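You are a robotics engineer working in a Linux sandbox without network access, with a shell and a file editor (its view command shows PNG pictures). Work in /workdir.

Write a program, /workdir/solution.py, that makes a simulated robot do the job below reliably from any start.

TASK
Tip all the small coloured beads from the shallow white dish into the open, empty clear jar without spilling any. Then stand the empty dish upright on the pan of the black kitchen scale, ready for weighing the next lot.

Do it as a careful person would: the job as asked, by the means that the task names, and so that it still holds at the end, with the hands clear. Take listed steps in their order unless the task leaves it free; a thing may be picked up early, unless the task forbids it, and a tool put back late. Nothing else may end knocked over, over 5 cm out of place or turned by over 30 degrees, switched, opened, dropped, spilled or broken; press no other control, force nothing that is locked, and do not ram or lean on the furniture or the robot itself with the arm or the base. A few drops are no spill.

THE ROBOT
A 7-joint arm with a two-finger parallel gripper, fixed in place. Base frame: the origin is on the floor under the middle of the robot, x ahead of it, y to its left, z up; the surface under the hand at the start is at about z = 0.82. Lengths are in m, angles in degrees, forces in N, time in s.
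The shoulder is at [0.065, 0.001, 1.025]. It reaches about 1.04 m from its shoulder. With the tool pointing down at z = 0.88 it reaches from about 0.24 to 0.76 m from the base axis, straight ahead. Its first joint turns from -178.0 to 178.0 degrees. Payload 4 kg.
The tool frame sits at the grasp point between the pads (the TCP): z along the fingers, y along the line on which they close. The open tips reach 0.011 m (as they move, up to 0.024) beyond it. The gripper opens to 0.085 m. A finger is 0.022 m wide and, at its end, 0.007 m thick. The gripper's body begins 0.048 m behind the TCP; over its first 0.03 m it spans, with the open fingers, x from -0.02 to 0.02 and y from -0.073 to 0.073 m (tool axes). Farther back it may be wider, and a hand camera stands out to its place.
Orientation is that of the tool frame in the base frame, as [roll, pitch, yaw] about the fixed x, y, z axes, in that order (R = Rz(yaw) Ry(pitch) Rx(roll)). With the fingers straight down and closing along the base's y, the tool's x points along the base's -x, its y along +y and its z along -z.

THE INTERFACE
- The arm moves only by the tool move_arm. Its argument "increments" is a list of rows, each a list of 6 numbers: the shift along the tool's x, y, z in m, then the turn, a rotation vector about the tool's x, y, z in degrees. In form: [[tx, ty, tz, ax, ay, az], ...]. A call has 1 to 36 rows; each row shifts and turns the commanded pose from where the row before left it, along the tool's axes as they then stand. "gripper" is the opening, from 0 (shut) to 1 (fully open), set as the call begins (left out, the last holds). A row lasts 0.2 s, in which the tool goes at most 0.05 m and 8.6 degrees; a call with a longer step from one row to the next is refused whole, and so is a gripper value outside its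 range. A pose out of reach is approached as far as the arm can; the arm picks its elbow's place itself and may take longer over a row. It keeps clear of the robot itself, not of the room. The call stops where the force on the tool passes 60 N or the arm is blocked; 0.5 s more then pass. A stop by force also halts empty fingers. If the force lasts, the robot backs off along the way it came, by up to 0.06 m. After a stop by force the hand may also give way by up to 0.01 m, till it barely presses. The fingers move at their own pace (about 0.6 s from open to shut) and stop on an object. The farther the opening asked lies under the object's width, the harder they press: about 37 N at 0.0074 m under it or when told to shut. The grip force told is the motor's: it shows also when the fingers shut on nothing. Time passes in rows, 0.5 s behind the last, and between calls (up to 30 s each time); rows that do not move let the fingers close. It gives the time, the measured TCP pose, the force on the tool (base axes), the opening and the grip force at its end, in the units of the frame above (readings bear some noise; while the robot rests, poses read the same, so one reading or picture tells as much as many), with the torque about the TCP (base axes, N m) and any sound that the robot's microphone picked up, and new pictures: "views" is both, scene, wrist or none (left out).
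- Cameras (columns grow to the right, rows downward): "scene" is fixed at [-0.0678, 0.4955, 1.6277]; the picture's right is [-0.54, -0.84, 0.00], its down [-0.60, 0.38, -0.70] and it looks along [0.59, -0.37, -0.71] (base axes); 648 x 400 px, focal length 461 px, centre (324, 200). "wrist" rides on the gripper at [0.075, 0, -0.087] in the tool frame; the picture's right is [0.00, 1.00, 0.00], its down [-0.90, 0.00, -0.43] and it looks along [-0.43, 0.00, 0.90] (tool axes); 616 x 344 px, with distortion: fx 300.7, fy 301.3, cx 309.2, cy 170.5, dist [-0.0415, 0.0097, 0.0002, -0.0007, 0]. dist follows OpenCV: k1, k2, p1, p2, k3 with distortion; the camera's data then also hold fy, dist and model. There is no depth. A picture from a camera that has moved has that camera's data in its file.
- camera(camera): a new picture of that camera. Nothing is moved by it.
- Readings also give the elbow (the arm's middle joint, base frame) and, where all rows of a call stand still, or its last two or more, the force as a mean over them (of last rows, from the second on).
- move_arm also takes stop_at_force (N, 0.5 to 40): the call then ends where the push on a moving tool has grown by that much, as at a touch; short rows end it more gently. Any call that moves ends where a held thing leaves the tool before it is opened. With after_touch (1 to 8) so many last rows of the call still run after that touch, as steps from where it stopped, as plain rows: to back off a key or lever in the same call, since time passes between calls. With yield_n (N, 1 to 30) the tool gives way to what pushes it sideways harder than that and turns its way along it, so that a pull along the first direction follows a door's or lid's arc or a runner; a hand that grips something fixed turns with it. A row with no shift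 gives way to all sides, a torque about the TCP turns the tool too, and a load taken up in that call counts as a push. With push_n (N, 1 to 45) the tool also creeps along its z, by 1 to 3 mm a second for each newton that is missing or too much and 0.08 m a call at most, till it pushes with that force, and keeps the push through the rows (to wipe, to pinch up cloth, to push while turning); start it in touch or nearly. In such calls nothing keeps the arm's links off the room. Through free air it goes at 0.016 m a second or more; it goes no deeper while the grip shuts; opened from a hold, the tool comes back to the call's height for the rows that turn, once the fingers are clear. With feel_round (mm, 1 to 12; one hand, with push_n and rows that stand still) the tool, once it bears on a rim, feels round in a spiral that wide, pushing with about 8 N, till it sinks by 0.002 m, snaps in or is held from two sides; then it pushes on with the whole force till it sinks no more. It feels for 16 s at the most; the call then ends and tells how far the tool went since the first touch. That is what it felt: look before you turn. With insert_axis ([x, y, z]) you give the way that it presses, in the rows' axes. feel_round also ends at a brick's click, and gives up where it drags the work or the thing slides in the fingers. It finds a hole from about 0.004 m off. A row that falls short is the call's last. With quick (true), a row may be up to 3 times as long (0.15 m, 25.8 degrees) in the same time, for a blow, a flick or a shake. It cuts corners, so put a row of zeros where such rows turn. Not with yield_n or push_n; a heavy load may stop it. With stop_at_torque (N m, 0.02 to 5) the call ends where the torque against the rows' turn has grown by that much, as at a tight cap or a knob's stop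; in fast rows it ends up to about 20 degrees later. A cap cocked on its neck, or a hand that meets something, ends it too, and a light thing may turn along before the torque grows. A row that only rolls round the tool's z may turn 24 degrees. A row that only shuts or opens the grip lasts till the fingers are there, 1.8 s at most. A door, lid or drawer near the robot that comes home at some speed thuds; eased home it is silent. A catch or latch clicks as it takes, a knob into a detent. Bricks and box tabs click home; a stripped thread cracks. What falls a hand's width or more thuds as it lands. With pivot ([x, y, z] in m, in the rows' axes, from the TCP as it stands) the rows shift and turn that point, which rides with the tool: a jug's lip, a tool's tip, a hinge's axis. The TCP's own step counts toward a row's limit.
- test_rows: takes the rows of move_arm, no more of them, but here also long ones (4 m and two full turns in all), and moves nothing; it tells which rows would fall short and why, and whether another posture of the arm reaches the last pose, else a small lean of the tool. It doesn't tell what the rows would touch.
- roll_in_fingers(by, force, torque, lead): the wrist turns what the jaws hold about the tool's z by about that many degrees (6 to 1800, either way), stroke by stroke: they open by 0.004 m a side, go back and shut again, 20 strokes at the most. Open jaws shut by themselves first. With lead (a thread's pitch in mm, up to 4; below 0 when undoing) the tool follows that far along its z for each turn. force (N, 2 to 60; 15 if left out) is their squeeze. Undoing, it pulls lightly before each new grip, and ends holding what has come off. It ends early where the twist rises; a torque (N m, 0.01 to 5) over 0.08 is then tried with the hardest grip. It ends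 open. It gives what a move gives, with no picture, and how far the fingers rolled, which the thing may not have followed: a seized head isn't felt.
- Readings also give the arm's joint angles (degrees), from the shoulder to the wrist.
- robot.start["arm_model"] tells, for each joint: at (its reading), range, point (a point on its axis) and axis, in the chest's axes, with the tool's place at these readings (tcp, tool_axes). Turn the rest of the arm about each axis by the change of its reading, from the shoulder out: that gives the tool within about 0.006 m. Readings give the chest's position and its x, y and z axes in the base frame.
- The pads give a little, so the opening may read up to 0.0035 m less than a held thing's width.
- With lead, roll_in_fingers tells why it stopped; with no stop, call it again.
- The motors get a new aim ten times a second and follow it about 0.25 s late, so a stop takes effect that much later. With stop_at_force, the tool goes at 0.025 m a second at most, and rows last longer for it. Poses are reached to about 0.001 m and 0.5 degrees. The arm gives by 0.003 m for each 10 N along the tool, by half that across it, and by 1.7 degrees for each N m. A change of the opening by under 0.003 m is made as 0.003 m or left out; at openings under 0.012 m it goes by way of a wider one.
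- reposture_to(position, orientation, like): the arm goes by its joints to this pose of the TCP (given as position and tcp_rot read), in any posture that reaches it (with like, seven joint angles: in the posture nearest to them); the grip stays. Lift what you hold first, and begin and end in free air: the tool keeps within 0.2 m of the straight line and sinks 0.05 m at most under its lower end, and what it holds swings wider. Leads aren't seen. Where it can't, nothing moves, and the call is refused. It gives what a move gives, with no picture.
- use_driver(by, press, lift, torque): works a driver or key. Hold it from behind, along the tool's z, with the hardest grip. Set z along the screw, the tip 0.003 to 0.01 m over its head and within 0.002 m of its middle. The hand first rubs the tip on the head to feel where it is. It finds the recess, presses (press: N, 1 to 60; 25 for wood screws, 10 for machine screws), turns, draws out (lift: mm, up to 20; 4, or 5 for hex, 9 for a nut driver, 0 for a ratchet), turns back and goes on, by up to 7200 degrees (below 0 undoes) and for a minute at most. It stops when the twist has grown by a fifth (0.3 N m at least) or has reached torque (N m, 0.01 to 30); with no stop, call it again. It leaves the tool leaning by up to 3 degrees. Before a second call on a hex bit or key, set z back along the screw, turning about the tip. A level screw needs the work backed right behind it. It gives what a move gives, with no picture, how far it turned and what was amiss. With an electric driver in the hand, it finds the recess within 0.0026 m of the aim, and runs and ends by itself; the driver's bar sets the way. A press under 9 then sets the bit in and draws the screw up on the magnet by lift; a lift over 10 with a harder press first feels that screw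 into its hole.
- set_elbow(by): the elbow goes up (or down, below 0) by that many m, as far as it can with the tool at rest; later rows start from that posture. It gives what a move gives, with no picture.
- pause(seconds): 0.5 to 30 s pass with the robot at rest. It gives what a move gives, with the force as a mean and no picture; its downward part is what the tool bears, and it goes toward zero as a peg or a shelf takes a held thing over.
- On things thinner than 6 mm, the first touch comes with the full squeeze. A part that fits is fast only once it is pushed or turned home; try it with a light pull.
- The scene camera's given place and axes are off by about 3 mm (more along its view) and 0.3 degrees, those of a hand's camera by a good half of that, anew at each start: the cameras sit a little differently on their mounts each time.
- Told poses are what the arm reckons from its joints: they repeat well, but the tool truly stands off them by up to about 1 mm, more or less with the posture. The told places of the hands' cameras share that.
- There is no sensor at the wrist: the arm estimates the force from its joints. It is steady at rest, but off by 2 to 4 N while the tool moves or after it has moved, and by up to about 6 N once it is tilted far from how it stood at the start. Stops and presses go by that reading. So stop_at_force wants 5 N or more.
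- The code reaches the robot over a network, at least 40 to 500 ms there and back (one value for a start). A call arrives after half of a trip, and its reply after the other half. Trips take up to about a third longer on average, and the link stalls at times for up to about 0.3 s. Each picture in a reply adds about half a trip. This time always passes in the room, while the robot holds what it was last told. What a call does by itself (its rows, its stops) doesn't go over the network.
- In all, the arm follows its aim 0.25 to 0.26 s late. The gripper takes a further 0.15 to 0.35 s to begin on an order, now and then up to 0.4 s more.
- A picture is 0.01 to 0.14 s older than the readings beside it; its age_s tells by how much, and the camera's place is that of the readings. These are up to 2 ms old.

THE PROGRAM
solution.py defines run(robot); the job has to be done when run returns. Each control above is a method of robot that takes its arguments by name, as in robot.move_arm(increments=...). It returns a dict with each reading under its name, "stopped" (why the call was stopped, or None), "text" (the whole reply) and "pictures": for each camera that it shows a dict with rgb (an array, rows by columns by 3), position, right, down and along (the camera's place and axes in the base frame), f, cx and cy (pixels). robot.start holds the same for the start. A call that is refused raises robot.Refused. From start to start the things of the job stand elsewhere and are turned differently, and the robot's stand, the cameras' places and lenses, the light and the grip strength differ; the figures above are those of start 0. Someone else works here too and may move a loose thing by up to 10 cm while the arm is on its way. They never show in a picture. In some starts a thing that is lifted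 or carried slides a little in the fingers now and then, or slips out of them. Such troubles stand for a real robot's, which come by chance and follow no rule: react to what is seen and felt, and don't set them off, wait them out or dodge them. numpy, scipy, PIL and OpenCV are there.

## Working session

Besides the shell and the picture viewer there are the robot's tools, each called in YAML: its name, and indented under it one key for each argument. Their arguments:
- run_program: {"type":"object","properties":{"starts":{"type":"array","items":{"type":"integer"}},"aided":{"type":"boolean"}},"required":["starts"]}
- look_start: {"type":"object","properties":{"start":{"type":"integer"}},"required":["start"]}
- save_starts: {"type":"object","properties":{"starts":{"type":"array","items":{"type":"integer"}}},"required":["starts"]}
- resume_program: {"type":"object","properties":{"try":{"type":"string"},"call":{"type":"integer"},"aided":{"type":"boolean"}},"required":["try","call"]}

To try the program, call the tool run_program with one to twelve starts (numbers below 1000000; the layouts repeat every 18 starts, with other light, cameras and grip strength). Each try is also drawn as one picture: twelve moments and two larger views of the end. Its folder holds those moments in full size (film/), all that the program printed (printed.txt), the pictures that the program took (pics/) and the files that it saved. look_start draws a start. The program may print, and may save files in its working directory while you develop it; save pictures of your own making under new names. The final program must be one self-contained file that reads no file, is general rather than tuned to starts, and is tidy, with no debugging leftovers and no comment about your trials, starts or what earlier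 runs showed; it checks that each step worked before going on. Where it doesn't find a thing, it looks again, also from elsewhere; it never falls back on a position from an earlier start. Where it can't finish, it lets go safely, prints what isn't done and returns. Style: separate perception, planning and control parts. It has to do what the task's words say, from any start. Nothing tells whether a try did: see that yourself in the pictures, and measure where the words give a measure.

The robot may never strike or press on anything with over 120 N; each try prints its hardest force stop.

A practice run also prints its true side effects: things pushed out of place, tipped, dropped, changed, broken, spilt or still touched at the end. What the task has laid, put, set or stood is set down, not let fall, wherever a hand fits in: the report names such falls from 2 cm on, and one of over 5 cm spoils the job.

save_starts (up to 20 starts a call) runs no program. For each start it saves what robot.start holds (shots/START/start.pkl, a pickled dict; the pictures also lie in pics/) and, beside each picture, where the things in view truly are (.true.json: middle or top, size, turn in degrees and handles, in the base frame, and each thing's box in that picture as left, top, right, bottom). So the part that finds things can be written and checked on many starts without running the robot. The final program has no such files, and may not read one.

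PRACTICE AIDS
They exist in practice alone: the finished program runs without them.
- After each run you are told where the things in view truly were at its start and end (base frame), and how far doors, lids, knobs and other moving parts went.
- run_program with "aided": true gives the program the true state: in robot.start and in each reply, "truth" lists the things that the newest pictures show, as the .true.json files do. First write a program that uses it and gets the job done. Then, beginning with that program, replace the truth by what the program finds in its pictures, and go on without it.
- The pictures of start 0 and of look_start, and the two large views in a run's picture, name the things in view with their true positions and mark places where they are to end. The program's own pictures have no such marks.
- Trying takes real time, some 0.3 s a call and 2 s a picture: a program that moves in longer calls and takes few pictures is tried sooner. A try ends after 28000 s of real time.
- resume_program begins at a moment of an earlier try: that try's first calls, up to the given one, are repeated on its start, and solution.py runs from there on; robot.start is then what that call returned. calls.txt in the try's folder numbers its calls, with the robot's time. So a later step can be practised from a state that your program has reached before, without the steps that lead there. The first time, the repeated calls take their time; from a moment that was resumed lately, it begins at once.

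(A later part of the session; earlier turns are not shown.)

```bash
cd /workdir; ls; cat src/a_head.py src/b_arm.py
```

```text
crops.py
dev
dump.py
m.png
m_scene0.png
m_scene1.png
m_wrist0.png
m_wrist1.png
mont.py
pics
runs
shots
solution.py
src
start0
"""Tip the beads from the dish into the open jar, then stand the dish on the scale.

The dish is pinched by its wall, tipped about its lip over the jar's mouth and
set down on the pan.  Parts: geometry, perception, planning, control, the job.
Lengths are in m and angles in degrees; poses are 4 x 4 matrices.
"""
from dataclasses import dataclass, field

import cv2
import numpy as np
from scipy import ndimage
from scipy.optimize import least_squares
from scipy.spatial.transform import Rotation

# Sizes of the things. Heights count from the surface they stand on.
TABLE_Z = 0.82
DISH_RADIUS, DISH_HEIGHT = 0.0593, 0.040
DISH_PROFILE = ((0.0593, 0.0), (0.053, 0.020), (0.046, 0.031), (0.030, 0.040))  # radius, depth
WALL_LEAN = 21.5                     # of the dish's wall, from the dish's axis
BEAD_RADIUS = 0.0055
JAR_RADIUS, JAR_HEIGHT = 0.032, 0.098
RING_RADIUS, RING_HEIGHT = 0.0255, 0.082   # the blue ring round the open jar's neck
LID_RADIUS, SHUT_JAR_HEIGHT = 0.027, 0.101
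BOTTLE_RADIUS, BOTTLE_HEIGHT = 0.07, 0.27
SCALE_HALF, SCALE_HEIGHT = (0.110, 0.085), 0.018
PAN_OFFSET = 0.018                   # from the scale's middle, away from its display
MAX_OPENING = 0.085

UP = np.array([0.0, 0.0, 1.0])


class Trouble(Exception):
    """A step of the job did not work."""


# ============================================================== geometry

def pose(rotation=np.eye(3), position=(0.0, 0.0, 0.0)):
    """Pose(s) from rotation matrices and positions; leading axes broadcast."""
    rotation, position = np.asarray(rotation, float), np.asarray(position, float)
    out = np.zeros(np.broadcast_shapes(rotation.shape[:-2], position.shape[:-1]) + (4, 4))
    out[..., :3, :3], out[..., :3, 3], out[..., 3, 3] = rotation, position, 1.0
    return out


def shifted(frame, by):
    return pose(position=by) @ frame


def carried(frame, points):
    """Points given in a frame (or in each of several), in the frame's parent."""
    return np.asarray(points) @ np.swapaxes(frame[..., :3, :3], -1, -2) + frame[..., None, :3, 3]


def unit(vector):
    return vector / np.linalg.norm(vector, axis=-1, keepdims=True)


def wrapped(angle):
    return (angle + 180.0) % 360.0 - 180.0


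def level(heading):
    """The horizontal unit vector(s) of that heading."""
    a = np.radians(heading)
    return np.stack([np.cos(a), np.sin(a), np.zeros_like(a)], -1)


def heading_of(vector):
    return np.degrees(np.arctan2(vector[..., 1], vector[..., 0]))


def at_height(xy, height):
    return np.array([xy[0], xy[1], TABLE_Z + height])


def spokes(count):
    return level(np.arange(count) * 360.0 / count)


def gap_between(a, b):
    """Distance and angle between two poses."""
    cosine = (np.einsum('...ij,...ij', a[..., :3, :3], b[..., :3, :3]) - 1) / 2
    return (np.linalg.norm(a[..., :3, 3] - b[..., :3, 3], axis=-1),
            np.degrees(np.arccos(np.clip(cosine, -1, 1))))


def blend(a, b, part):
    """The pose(s) that lie that part of the straight way from a to b."""
    a, b = np.broadcast_arrays(a, b)
    turn = Rotation.from_matrix(np.swapaxes(a[..., :3, :3], -1, -2) @ b[..., :3, :3]).as_rotvec()
    return pose(a[..., :3, :3] @ Rotation.from_rotvec(turn * part).as_matrix(),
                a[..., :3, 3] + part * (b[..., :3, 3] - a[..., :3, 3]))


def dish_frame(centre, heading, tilt=0.0):
    """The dish's frame: origin in the middle of the rim, x toward the pouring lip, z its axis."""
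    heading, tilt = np.broadcast_arrays(np.asarray(heading, float), np.asarray(tilt, float))
    angles = np.stack([heading, tilt], -1).reshape(-1, 2)
    turn = Rotation.from_euler('ZY', angles, degrees=True).as_matrix()
    return pose(turn.reshape(heading.shape + (3, 3)), centre)


def dish_outline(count=16):
    """Points on the dish's outside, in its frame."""
    return np.concatenate([spokes(count) * radius - UP * depth for radius, depth in DISH_PROFILE])


class ArmModel:
    """Kinematics and rough shape of the arm, for many postures at once."""

    # Balls round the hand: x, y, z in the tool frame and radius.
    FINGERS = np.array([[0, 0, 0.008, 0.020], [0, 0.022, -0.022, 0.022], [0, -0.022, -0.022, 0.022]])
    HAND = np.array([[0, 0.040, -0.058, 0.032], [0, -0.040, -0.058, 0.032], [0, 0, -0.085, 0.045],
                     [0, 0, -0.125, 0.048], [-0.045, 0, -0.105, 0.032], [0.080, 0, -0.097, 0.026],
                     [0.052, 0.025, -0.152, 0.030], [0.052, -0.025, -0.152, 0.030],
                     [0, 0, -0.170, 0.050], [0, 0, -0.215, 0.050], [0, 0, -0.260, 0.054]])

    def __init__(self, start):
        model, chest = start['arm_model'], pose(np.transpose(start['chest axes']), start['chest position'])
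        self.zero, self.limits = np.array(model['at']), np.array(model['range'])
        self.points = carried(chest, model['point'])
        self.axes = unit(np.array(model['axis']) @ chest[:3, :3].T)
        tool = chest @ pose(np.transpose(model['tool_axes']), model['tcp'])
        self.tool = pose(Rotation.from_matrix(tool[:3, :3]).as_matrix(), tool[:3, 3])
        self.twists = np.zeros((7, 4, 4))
        for twist, axis, point in zip(self.twists, self.axes, self.points):
            twist[:3, :3], twist[:3, 3] = np.cross(np.eye(3), axis), np.cross(point, axis)

    def forward(self, joints):
        """Tool poses, and a point on and the axis of each joint, for rows of joint angles."""
        angles = np.radians(joints - self.zero)[..., None, None]
        links = np.eye(4) + np.sin(angles) * self.twists + (1 - np.cos(angles)) * (self.twists @ self.twists)
        for k in range(1, 7):
            links[:, k] = links[:, k - 1] @ links[:, k]
        points = np.einsum('nkij,kj->nki', links[..., :3, :3], self.points) + links[..., :3, 3]
        return links[:, 6] @ self.tool, points, np.einsum('nkij,kj->nki', links[..., :3, :3], self.axes)

    def track(self, joints, target, rounds=2):
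        """The nearest joint angles that reach the target poses, as the arm itself picks them."""
        lever = 0.3
        for _ in range(rounds):
            tool, points, axes = self.forward(joints)
            spin = np.cross(tool[:, :3, :3], target[..., :3, :3], axis=-2).sum(-1) / 2
            error = np.concatenate([target[..., :3, 3] - tool[:, :3, 3], lever * spin], -1)
            jacobian = np.concatenate([np.cross(axes, tool[:, None, :3, 3] - points), lever * axes], -1)
            gram = np.swapaxes(jacobian, 1, 2) @ jacobian + 0.015 ** 2 * np.eye(6)
            step = (jacobian @ np.linalg.solve(gram, error[..., None]))[..., 0]
            joints = np.clip(joints + np.degrees(step), *self.limits.T)
        return joints

    def balls(self, joints):
        """Centres and radii of balls that cover the fingers (first), hand, wrist and forearm."""
        tool, points, axes = self.forward(joints)
        hand = np.vstack([self.FINGERS, self.HAND])
        elbow, wrist = points[:, 3], points[:, 5]
        housing = [wrist + side * 0.022 * axes[:, 5] for side in (-1, 1)]
        forearm = [wrist + part * (elbow - wrist) for part in np.linspace(0.2, 1, 5)]
        centres = np.concatenate([carried(tool, hand[:, :3]), np.stack(housing + forearm, 1)], 1)
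        return centres, np.r_[hand[:, 3], [0.052] * 2, [0.056] * 4, 0.075]
```

```bash
cd /workdir; cat src/c_see.py
```

```text
# ============================================================ perception

class View:
    """A picture, balanced so that the table is about white, with its camera."""

    def __init__(self, picture):
        rgb = cv2.GaussianBlur(picture['rgb'].astype(np.float32), (0, 0), 0.7)
        grey = rgb.mean(2)
        low, high = np.percentile(grey, [70, 95])
        self.rgb = rgb / np.median(rgb[(grey >= low) & (grey <= high)], axis=0)
        self.grey = self.rgb.mean(2)
        self.clear = np.ones(grey.shape, np.float32)
        self.origin = np.array(picture['position'], float)
        self.axes = Rotation.from_matrix([picture['right'], picture['down'], picture['along']]).as_matrix()
        self.focal = np.array([picture['f'], picture.get('fy', picture['f'])])
        self.middle = np.array([picture['cx'], picture['cy']]) - 0.5
        self.dist = np.array(picture.get('dist', np.zeros(5)), float)

    def project(self, points):
        """Pixels of base-frame points; points behind the camera land far outside."""
        local = (np.asarray(points) - self.origin) @ self.axes.T
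        flat = np.clip(local[..., :2] / np.maximum(local[..., 2:], 1e-4), -2.5, 2.5)
        x, y = flat[..., 0], flat[..., 1]
        k1, k2, p1, p2, k3 = self.dist
        r2 = x * x + y * y
        gain = 1 + r2 * (k1 + r2 * (k2 + r2 * k3))
        bent = np.stack([x * gain + 2 * p1 * x * y + p2 * (r2 + 2 * x * x),
                         y * gain + p1 * (r2 + 2 * y * y) + 2 * p2 * x * y], -1)
        return bent * self.focal + self.middle

    @staticmethod
    def read(image, pixels):
        """The image's values at the pixels; zero outside."""
        return ndimage.map_coordinates(image, [pixels[..., 1], pixels[..., 0]], order=1)

    def shows(self, pixels):
        return self.read(self.clear, pixels) > 0.99

    def hull(self, points):
        """Mask of the convex shape that the points span."""
        mask = np.zeros(self.grey.shape, np.uint8)
        cv2.fillConvexPoly(mask, cv2.convexHull(np.round(self.project(points)).astype(np.int32)), 1)
        return mask > 0

    def hide(self, points):
        self.clear[self.hull(points)] = 0

    def hide_ball(self, centre, radius):
        self.hide(centre + radius * spokes(12) @ self.axes)

    def hide_fingers(self, tool, opening):
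        tip = 0.025 - 0.013 * (opening / MAX_OPENING) ** 2
        for side in (-1, 1):
            for half, corners in ((0.012, [(-0.001, 0), (0.009, 0), (-0.001, -0.045), (0.012, -0.045)]),
                                  (0.014, [(0.005, -0.014), (0.015, -0.020), (0.020, -0.050), (0.005, -0.050)]),
                                  (0.018, [(0.003, -0.040), (0.022, -0.038), (0.050, -0.085), (0.003, -0.085)])):
                self.hide(carried(tool, [[x, side * (opening / 2 + y), tip + z]
                                         for x in (-half, half) for y, z in corners]))

    def tint(self, weights):
        """A colour difference (weights of red, green, blue), freed of the brightness."""
        return self.rgb @ np.float32(weights) / (self.grey + 0.15)

    def blueness(self):
        """Positive for the ring's blue alone: zero for grey, teal and violet."""
        return 2.4 * np.maximum(np.minimum(self.tint((0, -1, 1)), self.tint((-1, 1, 0))), 0)

    def colourfulness(self):
        smooth = cv2.GaussianBlur(self.rgb, (0, 0), 0.8)
        return np.ptp(smooth, axis=2) / (self.grey + 0.15)


class Raster:
    """A square of points in a horizontal plane; rows go with x, columns with y."""

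    def __init__(self, centre, half, step, height):
        self.step = step
        ticks = np.arange(-round(half / step), round(half / step) + 1) * step
        x, y = np.meshgrid(centre[0] + ticks, centre[1] + ticks, indexing='ij')
        self.points = np.stack([x, y, np.full_like(x, TABLE_Z + height)], -1)
        self.reachable = (np.hypot(x, y) > 0.28) & (np.hypot(x, y) < 1.0)

    def sample(self, view, image):
        """The image as it lies on the plane, and where the view shows it."""
        pixels = view.project(self.points)
        return view.read(image, pixels), view.shows(pixels)

    def moved(self, array, by):
        """The array's values at that offset from each point."""
        i, j = np.round(np.asarray(by[:2]) / self.step)
        return cv2.warpAffine(np.asarray(array, np.float32), np.float32([[1, 0, -j], [0, 1, -i]]),
                              array.shape[::-1], flags=cv2.INTER_NEAREST)

    def best(self, score):
        """Place (x, y) and value of the highest score."""
        index = np.unravel_index(np.argmax(np.where(self.reachable, score, -np.inf)), score.shape)
        return self.points[index][:2], float(score[index])


def trace_circle(view, frame, radius, reach, response):
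    """Looks across a circle's picture for the peak of a response.

    Gives the spokes for which it found one, the peaks' pixels, the picture's
    outward normals there and the peaks' heights.
    """
    out = spokes(90)
    pixels = view.project(carried(frame, out * radius))
    along = unit(np.roll(pixels, -1, 0) - np.roll(pixels, 1, 0))
    normals = along[:, ::-1] * [1, -1]
    normals *= np.sign(np.sum(normals * (pixels - pixels.mean(0))))
    offsets = np.arange(-reach - 2, reach + 2.01, 0.25)
    across = pixels[:, None] + offsets[:, None] * normals[:, None]
    values = response(across, normals, along)
    peak = np.argmax(values[:, 8:-8], 1) + 8
    rows = np.arange(len(out))
    seen = view.shows(across).all(1)
    return out[seen], across[rows, peak][seen], normals[seen], values[rows, peak][seen]


def edge_response(view):
    """Response to a step in brightness, either way."""
    image = np.log(view.grey + 0.1)

    def response(across, normals, along):
        profile = np.mean([view.read(image, across + k * along[:, None]) for k in (-2, -1, 0, 1, 2)], 0)
        return np.abs(ndimage.gaussian_filter1d(profile, 2.5, axis=1, order=1, mode='nearest')) * 4
    return response


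def band_response(view, width):
    """Response to the middle of a blue band about that many pixels wide."""
    image = np.minimum(view.blueness(), 0.5)

    def response(across, normals, along):
        def blue(offset):
            profile = view.read(image, across + offset * normals[:, None])
            return ndimage.gaussian_filter1d(profile, 1.3 * width, axis=1, mode='nearest')
        return blue(0) - np.maximum(blue(-1.5 * width), blue(1.5 * width))
    return response


def fit_circle(view, place, start, spread, radius, response, floor, reaches):
    """Fits the parameters of place(), the circle's frame, to the picture.

    The spread tells how far each parameter is expected to lie from its start.
    Gives them and the part of the whole circle that the picture bears out.
    """
    values, support = np.array(start, float), 0.0
    for reach in reaches:
        out, pixels, normals, strength = trace_circle(view, place(values), radius, reach, response)
        weight = np.sqrt(np.clip(strength / floor - 1, 0, 1))
        if np.count_nonzero(weight) < 12:
            return values, 0.0

        def misses(trial):
            return np.sum((view.project(carried(place(trial), out * radius)) - pixels) * normals, 1)

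        values = least_squares(lambda trial: np.r_[weight * misses(trial), (trial - start) / spread],
                               values, loss='soft_l1', f_scale=0.7, x_scale=spread).x
        support = np.count_nonzero((weight > 0) & (np.abs(misses(values)) < 1.5)) / 90
    return values, support


def find_jar(view, near, half):
    """The open jar (x, y), by the blue ring round its neck, or None."""
    raster = Raster(near, half + 0.04, 0.0015, RING_HEIGHT)
    blue, shown = raster.sample(view, view.blueness())
    score, cover = np.zeros((2, *blue.shape), np.float32)
    for out in spokes(32):
        inside, on, outside = (raster.moved(blue, out * (RING_RADIUS + d)) for d in (-0.009, 0, 0.009))
        beside = np.maximum(inside, outside)
        counts = raster.moved(shown, out * RING_RADIUS) * (beside < 0.25) / 32
        score += counts * np.clip((on - beside) / 0.15, 0, 1)
        cover += counts
    centre, value = raster.best(score / np.maximum(cover, 0.6))
    if value < 0.55:
        return None
    width = 0.004 * view.focal[0] / np.linalg.norm(at_height(centre, RING_HEIGHT) - view.origin) + 0.5
    centre, support = fit_circle(view, lambda xy: pose(position=at_height(xy, RING_HEIGHT)), centre,
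                                 np.full(2, 0.01), RING_RADIUS, band_response(view, width), 0.05, (4, 3))
    return centre if support > 0.3 else None


def find_dish(view, near, half, base=0.0):
    """The dish (x, y) standing upright at that height, by its round rim, or None."""
    raster = Raster(near, half + 0.07, 0.002, base + DISH_HEIGHT)
    grey, shown = raster.sample(view, np.log(view.grey + 0.1))
    shown = ndimage.binary_erosion(shown, iterations=3)
    crisp = grey - ndimage.gaussian_filter(grey, 2.0)   # shadows have soft edges
    slope = [ndimage.gaussian_filter(crisp, 0.8, order=order) * shown for order in ((1, 0), (0, 1))]
    score, cover = np.zeros((2, *grey.shape), np.float32)
    for out in spokes(48):
        radial = np.abs(out[0] * slope[0] + out[1] * slope[1])
        round_about = np.abs(out[0] * slope[1] - out[1] * slope[0])
        edge = np.clip((radial - 2 * round_about) / 0.008, -0.5, 1)
        score += raster.moved(edge, out * (DISH_RADIUS - 0.0005)) / 48
        cover += raster.moved(shown, out * (DISH_RADIUS - 0.0005)) / 48
    centre, value = raster.best(score / np.maximum(cover, 0.75))
    if value < 0.62:
        return None
    centre, support = fit_circle(view, lambda xy: pose(position=at_height(xy, base + DISH_HEIGHT)), centre,
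                                 np.full(2, 0.01), DISH_RADIUS, edge_response(view), 0.008, (3, 2))
    return centre if support > 0.35 else None


def find_held_dish(view, tool, grip):
    """The grip (the tool's pose in the dish's frame) as the picture shows it, or None.

    The wall stays between the pads, so the search covers turning and sliding on them.
    """
    expected = np.linalg.inv(grip)
    pinch = pose(position=(0, 0, 0.012))

    def in_tool(values):
        values = np.asarray(values)
        turn = Rotation.from_rotvec(values[..., 3:], degrees=True).as_matrix()
        return pinch @ pose(turn, values[..., :3]) @ np.linalg.inv(pinch) @ expected

    down_wall = expected[:3, 2] * [-1, 0, -1]
    trials = np.array([[*(unit(down_wall) * slide), *(unit(np.cross(down_wall, (0, 1, 0))) * lean + [0, turn, 0])]
                       for slide in np.arange(-0.008, 0.0161, 0.002) for lean in np.arange(-6, 6.1, 2)
                       for turn in np.arange(-36, 36.1, 1.5)])
    pixels = view.project(carried(tool @ in_tool(trials), spokes(48) * DISH_RADIUS))
    along = unit(np.roll(pixels, -1, 1) - np.roll(pixels, 1, 1))
    image = np.log(view.grey + 0.1)
    gx, gy = (view.read(ndimage.gaussian_filter(image, 1.8, order=order), pixels) for order in ((0, 1), (1, 0)))
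    edge = np.abs(gx * along[..., 1] - gy * along[..., 0]) - 2 * np.abs(gx * along[..., 0] + gy * along[..., 1])
    shown = view.shows(pixels)
    score = np.sum(np.clip(edge / 0.01, -0.5, 1) * shown, 1) / np.maximum(shown.sum(1), 20)
    spread = np.array([0.003, 0.001, 0.003, 2.0, 4.0, 2.0])
    start = trials[np.argmax(score - 0.012 * np.linalg.norm(trials / spread, axis=1))]
    values, support = fit_circle(view, lambda trial: tool @ in_tool(trial), start, spread,
                                 DISH_RADIUS, edge_response(view), 0.006, (5, 3, 2))
    if support < 0.25:
        return None
    seen = in_tool(values)
    swing = Rotation.align_vectors([seen[:3, 2]], [expected[:3, 2]])[0].as_matrix()
    return np.linalg.inv(pose(swing @ expected[:3, :3], seen[:3, 3]))


def beads_in(view, dish):
    """Whether the picture shows any bead inside the dish, given the dish's frame."""
    inside = view.hull(carried(dish, spokes(48) * (DISH_RADIUS - 0.001))) & (view.clear > 0)
    size = np.pi * (BEAD_RADIUS * view.focal[0] / np.linalg.norm(dish[:3, 3] - view.origin)) ** 2
    patches, count = ndimage.label(ndimage.binary_opening((view.colourfulness() > 0.16) & inside, iterations=2))
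    return count > 0 and np.bincount(patches.ravel())[1:].max() > 0.25 * size


def scale_template(heading, step):
    """Weights for darkness: the scale's top is dark, its display and what is round it are not."""
    ticks = np.arange(-round(0.16 / step), round(0.16 / step) + 1) * step
    x, y = np.meshgrid(ticks, ticks, indexing='ij')
    c, s, _ = level(heading)
    along, across, corner = c * x + s * y, c * y - s * x, 0.02
    over = np.stack([np.abs(along) - SCALE_HALF[0] + corner, np.abs(across) - SCALE_HALF[1] + corner])
    outside = np.linalg.norm(np.maximum(over, 0), axis=0) + np.minimum(over.max(0), 0) - corner
    weights = np.where(outside < 0, 1.0, -1.0) * np.minimum(np.abs(outside) / step, 1) * (outside < 0.03)
    weights[(np.abs(along + 0.083) < 0.012) & (np.abs(across) < 0.028)] = -3
    return np.float32(weights / np.abs(weights).sum())


def find_scale(views, near, half):
    """The middle (x, y) of the scale's pan, or None."""
    centre, headings = near, np.arange(0, 360, 10)
    for step, reach in ((0.005, half), (0.002, 0.015)):
        raster = Raster(centre, reach + 0.17, step, SCALE_HEIGHT)
        evidence, cover = 0, 0
        for view in views:
            dark = np.clip((0.42 - view.grey) / 0.08, -1, 1)
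            dark = np.where(view.tint((1, 0, -1)) > 0.18, -1, dark).astype(np.float32)
            dark, shown = raster.sample(view, dark)
            evidence, cover = evidence + dark * shown, cover + shown
        evidence = np.float32(evidence / np.maximum(cover, 1))
        fits = [(*raster.best(cv2.filter2D(evidence, -1, scale_template(h, step), borderType=cv2.BORDER_CONSTANT)), h)
                for h in headings]
        centre, value, heading = max(fits, key=lambda fit: fit[1])
        headings = heading + np.arange(-6, 6.1, 1.5)
    return centre + PAN_OFFSET * level(heading)[:2] if value > 0.5 else None


def find_shut_jar(view, near, half):
    """The shut jar (x, y), by its pink lid, or None."""
    raster = Raster(near, half, 0.003, SHUT_JAR_HEIGHT - 0.004)
    pink, shown = raster.sample(view, np.minimum(view.tint((1, -1, 0)) - 0.45, view.tint((0, -1, 1)) - 0.1))
    evidence = np.float32(np.where(pink > 0, 1, -0.5) * shown)
    size = 2 * round(LID_RADIUS / raster.step) + 1
    disc = np.float32(cv2.getStructuringElement(cv2.MORPH_ELLIPSE, (size, size)))
    centre, value = raster.best(cv2.GaussianBlur(cv2.filter2D(evidence, -1, disc / disc.sum()), (0, 0), 1))
    return centre if value > 0.25 else None


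def find_bottle(views, near, half):
    """The spray bottle (x, y), as the upright line through its teal label and neck, or None."""
    score = 0
    for view in views:
        teal = (view.tint((-1, 1, 0)) > 0.35) & (np.abs(view.tint((0, 1, -1))) < 0.22)
        teal = cv2.morphologyEx(np.float32(teal), cv2.MORPH_OPEN, np.ones((2, 2)))
        for height in (0.04, 0.06, 0.08, 0.10, 0.12, 0.20, 0.22, 0.24):
            raster = Raster(near, half, 0.004, height)
            there, shown = raster.sample(view, teal)
            score = score + np.minimum(ndimage.uniform_filter(there * shown, 12) / 0.15, 1)
    centre, value = raster.best(ndimage.gaussian_filter(score, 2))
    return centre if value > 2 else None


def find_table_edges(views, things):
    """Back edge and ends of the table top, behind which walls may stand: (outward normal, offset)."""
    middle = np.mean(things, 0)
    raster = Raster(middle, 0.7, 0.004, 0.0)
    slopes = []
    for view in views:
        grey, shown = raster.sample(view, np.log(view.grey + 0.1))
        shown = ndimage.binary_erosion(shown & (ndimage.maximum_filter(grey, 7) > np.log(0.7)), iterations=3)
        slope = np.stack([ndimage.gaussian_filter(grey, 1.2, order=order) for order in ((1, 0), (0, 1))], -1)
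        keep = shown & (np.linalg.norm(slope, axis=-1) > 0.008)
        slopes.append((raster.points[keep][:, :2], unit(slope[keep])))
    points, brighter = (np.concatenate(part) for part in zip(*slopes))

    def strongest(heading):
        normal = level(heading)[:2]
        beyond = max(np.dot(things, normal)) + 0.02
        offsets = points[brighter @ normal < -0.96] @ normal
        votes, edges = np.histogram(offsets, beyond + np.arange(0, 0.5, 0.004))
        votes = ndimage.uniform_filter1d(votes.astype(float), 3)
        first = int(np.argmax(votes >= 0.7 * votes.max()))
        offset = edges[first] + 0.004 if votes.max() > 25 else beyond + 0.12
        return votes.max(), heading, (normal, offset)

    _, heading, back = max((strongest(h) for h in heading_of(middle) + np.arange(-60, 61)), key=lambda e: e[0])
    return [back, strongest(heading - 90)[2], strongest(heading + 90)[2]]
```

```bash
cd /workdir; cat src/d_plan.py; cat dev/q1.py dev/load.py
```

```text
# ============================================================== planning
#
# A leg is a function from 0..1 to a tool pose. A stance is the held dish's
# x, y, z, heading and tilt. Both may stand for many candidates at once.

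GRIP_BEARING = 135.0    # round the rim from the pouring lip
GRIP_SLANT = 40.0       # of the fingers within the wall; it keeps the wrist up in the pour
GRIP_DEPTH = 0.020      # of the pads' lowest corner under the rim
CARRY_HEIGHT = 0.18     # of the rim's middle over the table
READY_TILT = 55.0       # the beads have gathered at the wall but cannot leave
FULL_TILT = 150.0
LIP_SETBACK = 0.007     # of the lip from the jar's axis; the beads fall a little ahead of it
LIP_HEIGHTS = ((READY_TILT, 70.0, 85.0, 138.0, FULL_TILT),    # by tilt: the lip's height over the jar;
               (0.030, 0.010, 0.001, 0.001, 0.045))          # at the end it rises to keep the wrist off the table
HEADINGS = np.arange(-180.0, 180.0, 15.0)
CAMERA_IN_TOOL = pose(Rotation.from_euler('YZ', (-25.5, 90), degrees=True).as_matrix(), (0.075, 0, -0.087))


@dataclass
class Room:
    """Where the things (x, y) and the walls were last seen."""
    dish: np.ndarray = None
    dish_base: float = 0.0
    jar: np.ndarray = None
    pan: np.ndarray = None
    shut_jar: np.ndarray = None
    bottle: np.ndarray = None
    walls: list = field(default_factory=list)

    def clearance(self, points, radii=0.0, with_jar=True):
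        """Least distance of each row of balls from the walls, the tall things and the robot's column."""
        posts = [(self.shut_jar, JAR_RADIUS, SHUT_JAR_HEIGHT), (self.bottle, BOTTLE_RADIUS, BOTTLE_HEIGHT),
                 (self.jar if with_jar else None, JAR_RADIUS, JAR_HEIGHT), (np.array([0.06, 0.0]), 0.08, 0.28)]
        gaps = [offset - points[..., :2] @ normal for normal, offset in self.walls]
        for centre, radius, height in posts:
            if centre is not None:
                beside = np.linalg.norm(points[..., :2] - centre, axis=-1) - radius
                over = points[..., 2] - TABLE_Z - height
                gaps.append(np.hypot(np.maximum(beside, 0), np.maximum(over, 0)))
        return (np.min(gaps, 0) - radii).min(-1)


def wall_grip(side):
    """The tool's pose in the dish's frame, pinching the wall left (1) or right (-1) of the lip."""
    out, ahead = level(side * GRIP_BEARING), level(side * (GRIP_BEARING - 90))
    lean, slant = np.radians([WALL_LEAN, GRIP_SLANT])
    down_wall = -out * np.sin(lean) - UP * np.cos(lean)
    z = down_wall * np.cos(slant) + ahead * np.sin(slant)
    x = ahead * np.cos(slant) - down_wall * np.sin(slant)
    corner = 0.024 * z - 0.011 * x
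    position = out * (DISH_RADIUS - 0.0025) + down_wall * (GRIP_DEPTH - corner @ down_wall) - 0.006 * ahead
    return pose(np.column_stack([x, np.cross(z, x), z]), position)


def backed_off(tool, distance):
    """The tool drawn straight up the wall that it pinches."""
    slant = np.radians(GRIP_SLANT)
    return tool @ pose(position=distance * np.array([np.sin(slant), 0, -np.cos(slant)]))


def stance(centre, heading, tilt=0.0):
    centre = np.asarray(centre)
    return np.stack(np.broadcast_arrays(centre[..., 0], centre[..., 1], centre[..., 2], heading, tilt), -1)


def stance_of(tool, grip):
    dish = tool @ np.linalg.inv(grip)
    heading = heading_of(dish[:3, 1]) - 90
    return stance(dish[:3, 3], heading, wrapped(np.degrees(np.arctan2(dish[:3, 2] @ level(heading), dish[2, 2]))))


def pouring_stance(jar, heading, tilt, lift=0.0):
    """The dish tipped that far with its lip over the jar's mouth."""
    lip = at_height(jar, JAR_HEIGHT + lift + np.interp(tilt, *LIP_HEIGHTS)) - LIP_SETBACK * level(heading)
    return stance(lip - DISH_RADIUS * dish_frame((0, 0, 0), heading, tilt)[..., :3, 0], heading, tilt)


def holding(where, grip):
    return dish_frame(where[..., :3], where[..., 3], where[..., 4]) @ grip


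def straight(a, b):
    return lambda part: blend(a, b, part)


def carrying(a, b, grip):
    return lambda part: holding(a + part * (b - a), grip)


def tipping(jar, heading, tilt_a, tilt_b, grip, lift=0.0):
    return lambda part: holding(pouring_stance(jar, heading, tilt_a + part * (tilt_b - tilt_a), lift), grip)


class Trial:
    """Plays legs through on the arm's model for many candidates, and rates them."""

    def __init__(self, model, room, joints, count):
        self.model, self.room = model, room
        self.joints = np.tile(joints, (count, 1))
        self.margin = np.full(count, np.inf)      # to the joints' ends
        self.clearance = np.full(count, np.inf)   # to walls and things
        self.headroom = np.full(count, np.inf)    # over the table and the flat things on it
        self.miss = np.zeros(count)
        self.travel = np.zeros(count)
        self.poses = []

    def play(self, leg, steps, grip=None, at_jar=False):
        fingers, (low, high) = len(self.model.FINGERS), self.model.limits.T
        for step in range(1, steps + 1):
            target = np.broadcast_to(leg(step / steps), (len(self.joints), 4, 4))
            joints = self.model.track(self.joints, target)
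            self.travel += np.abs(joints - self.joints).max(1)
            self.joints = joints
            self.margin = np.minimum(self.margin, np.minimum(joints - low, high - joints).min(1))
            distance, angle = gap_between(self.model.forward(joints)[0], target)
            self.miss = np.maximum(self.miss, distance + 0.003 * angle)
            centres, radii = self.model.balls(joints)
            self.clearance = np.minimum(self.clearance, self.room.clearance(centres, radii))
            self.headroom = np.minimum(self.headroom, (centres[..., 2] - radii - TABLE_Z)[:, fingers:].min(1))
            if grip is not None:
                dish = carried(target @ np.linalg.inv(grip), dish_outline())
                self.clearance = np.minimum(self.clearance, self.room.clearance(dish, -0.02, not at_jar))
            self.poses.append(target)
        return self

    def ranking(self, cost=0.0):
        """The workable candidates, best first."""
        merit = (np.minimum(self.margin / 25, 1) + 2 * np.minimum(self.clearance / 0.05, 1)
                 - self.travel / 600 - cost)
        works = (self.margin > 3) & (self.clearance > 0.008) & (self.headroom > 0.036) & (self.miss < 0.006)
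        return [index for index in np.argsort(-merit) if works[index]]

    def route(self, index):
        return [poses[index] for poses in self.poses]


def combinations(*choices):
    return [grid.ravel() for grid in np.meshgrid(*choices, indexing='ij')]


def plan_look(model, room, tool, joints, target, distance):
    """Yields (tool pose, route) from which the hand's camera sees the target from above."""
    swing, steep = combinations(np.arange(-90.0, 91.0, 30.0), (90.0, 78.0, 66.0, 54.0))
    camera = dish_frame(target, heading_of(target) + swing, steep) @ pose(
        [[0, 0, 1], [-1, 0, 0], [0, -1, 0]], (-distance, 0, 0))
    goal = camera @ np.linalg.inv(CAMERA_IN_TOOL)
    trial = Trial(model, room, joints, len(goal)).play(straight(tool, goal), 14)
    for index in trial.ranking((90 - steep) / 60 + np.abs(swing) / 150):
        yield goal[index], trial.route(index)


def plan_pick(model, room, tool, joints, to_pour):
    """Yields ((side, heading), route): a grip from which the dish can also be poured."""
    side, heading, turn = combinations((1, -1), HEADINGS, HEADINGS if to_pour else [0.0])
    grip = np.where(side[:, None, None] > 0, wall_grip(1), wall_grip(-1))
    standing = stance(at_height(room.dish, room.dish_base + DISH_HEIGHT), heading)
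    lifted = stance(at_height(room.dish, CARRY_HEIGHT), heading)
    grasp = holding(standing, grip)
    near, high = backed_off(grasp, 0.05), shifted(backed_off(grasp, 0.05), 0.10 * UP)
    trial = Trial(model, room, joints, len(side)).play(straight(tool, high), 14)
    trial.play(straight(high, near), 2).play(straight(near, grasp), 2).play(carrying(standing, lifted, grip), 3, grip)
    if to_pour:
        play_pour(trial, room.jar, lifted, heading + turn, grip)
    for index in trial.ranking():
        yield (side[index], heading[index]), trial.route(index)


def play_pour(trial, jar, start, heading, grip):
    trial.play(carrying(start, pouring_stance(jar, heading, READY_TILT), grip), 14, grip)
    trial.play(tipping(jar, heading, READY_TILT, FULL_TILT, grip), 10, grip, at_jar=True)


def plan_pour(model, room, joints, start, grip, jar):
    """Yields (heading, route) for the pour, from the stance in which the dish is held."""
    heading = start[3] + np.arange(-180.0, 180.0, 7.5)
    trial = Trial(model, room, joints, len(heading))
    play_pour(trial, jar, start, heading, grip)
    for index in trial.ranking():
        yield heading[index], trial.route(index)


def plan_set_down(model, room, joints, start, grip, spot, base):
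    """Yields (heading, route) for standing the held dish on a spot and drawing the hand away."""
    heading = start[3] + np.arange(-180.0, 180.0, 7.5)
    over, down = stance(at_height(spot, CARRY_HEIGHT), heading), stance(at_height(spot, base + DISH_HEIGHT), heading)
    release = holding(down, grip)
    trial = Trial(model, room, joints, len(heading))
    trial.play(carrying(start, over, grip), 14, grip).play(carrying(over, down, grip), 3, grip)
    trial.play(straight(release, backed_off(release, 0.06)), 2)
    trial.play(straight(backed_off(release, 0.06), shifted(backed_off(release, 0.06), 0.10 * UP)), 2)
    for index in trial.ranking():
        yield heading[index], trial.route(index)

exec(open('/workdir/dev/load.py').read())
print(CAMERA_IN_TOOL)
for s in map(int,sys.argv[1:]):
    st=pickle.load(open(f'shots/{s}/start.pkl','rb')); M=ArmModel(st); V=mkviews(st,M); T=true_things(s)
    v=V['scene']; near=(v.origin+v.axes[2]*(TABLE_Z-v.origin[2])/v.axes[2][2])[:2]
    pk=find_shut_jar(v,near,0.6); b=find_bottle(V.values(),near,0.7)
    W=find_table_edges(V.values(),[T['bead jar'],T['sorting dish'],T['kitchen scale pan']]+[x for x in (pk,b) if x is not None])
    room=Room(T['sorting dish'],0,T['bead jar'],T['kitchen scale pan'],pk,b,W)
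    q=np.array([heading_of(room.dish),0,0,90,0,62,0.]); tool=M.forward(q[None])[0][0]
    keep=[]; ot=Trial.ranking
    def rk(self,c=0.):
        r=ot(self,c); keep.append((self,r)); return r
    Trial.ranking=rk
    t0=time.time(); P=list(plan_pick(M,room,tool,q,True)); Trial.ranking=ot
    tr,r=keep[0]
    if not r: print(s,'none');continue
    i=r[0]; turn=HEADINGS[i%24]
    print(s,len(r),'side/head',P[0][0][0],P[0][0][1],'pour',P[0][0][1]+turn,'margin %.0f clear %.3f head %.3f miss %.4f travel %.0f'%(tr.margin[i],tr.clearance[i],tr.headroom[i],tr.miss[i],tr.travel[i]),np.round(tr.joints[i]),'%.1fs'%(time.time()-t0),sorted(set((int(p[0][1])) for p in P)).__len__())
import pickle,json,glob,sys,time
import numpy as np
src=''.join(open(f).read() for f in sorted(glob.glob('/workdir/src/[a-y]_*.py')))
exec(compile(src,'sol','exec'))
np.set_printoptions(precision=3,suppress=True,linewidth=170)
def tool_of(r): return pose(Rotation.from_euler('xyz',r['tcp_rot'],degrees=True).as_matrix(),r['position'])
def mkviews(r,model):
    out={}
    for n,p in r['pictures'].items():
        v=View(p)
        if n=='wrist': v.hide_fingers(tool_of(r),r['opening'])
        else:
            c,rad=model.balls(np.array([r['joint angles']]))
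            for a,b in zip(c[0],rad): v.hide_ball(a,b+0.005)
        out[n]=v
    return out
def true_things(s):
    t={}
    for c in ('scene','wrist'):
        for x in json.load(open(f'/workdir/shots/{s}/pics/000_{c}.true.json'))['things']:
            t.setdefault(x['name'],np.array(x.get('centre',x.get('top')))[:2])
    return t
```

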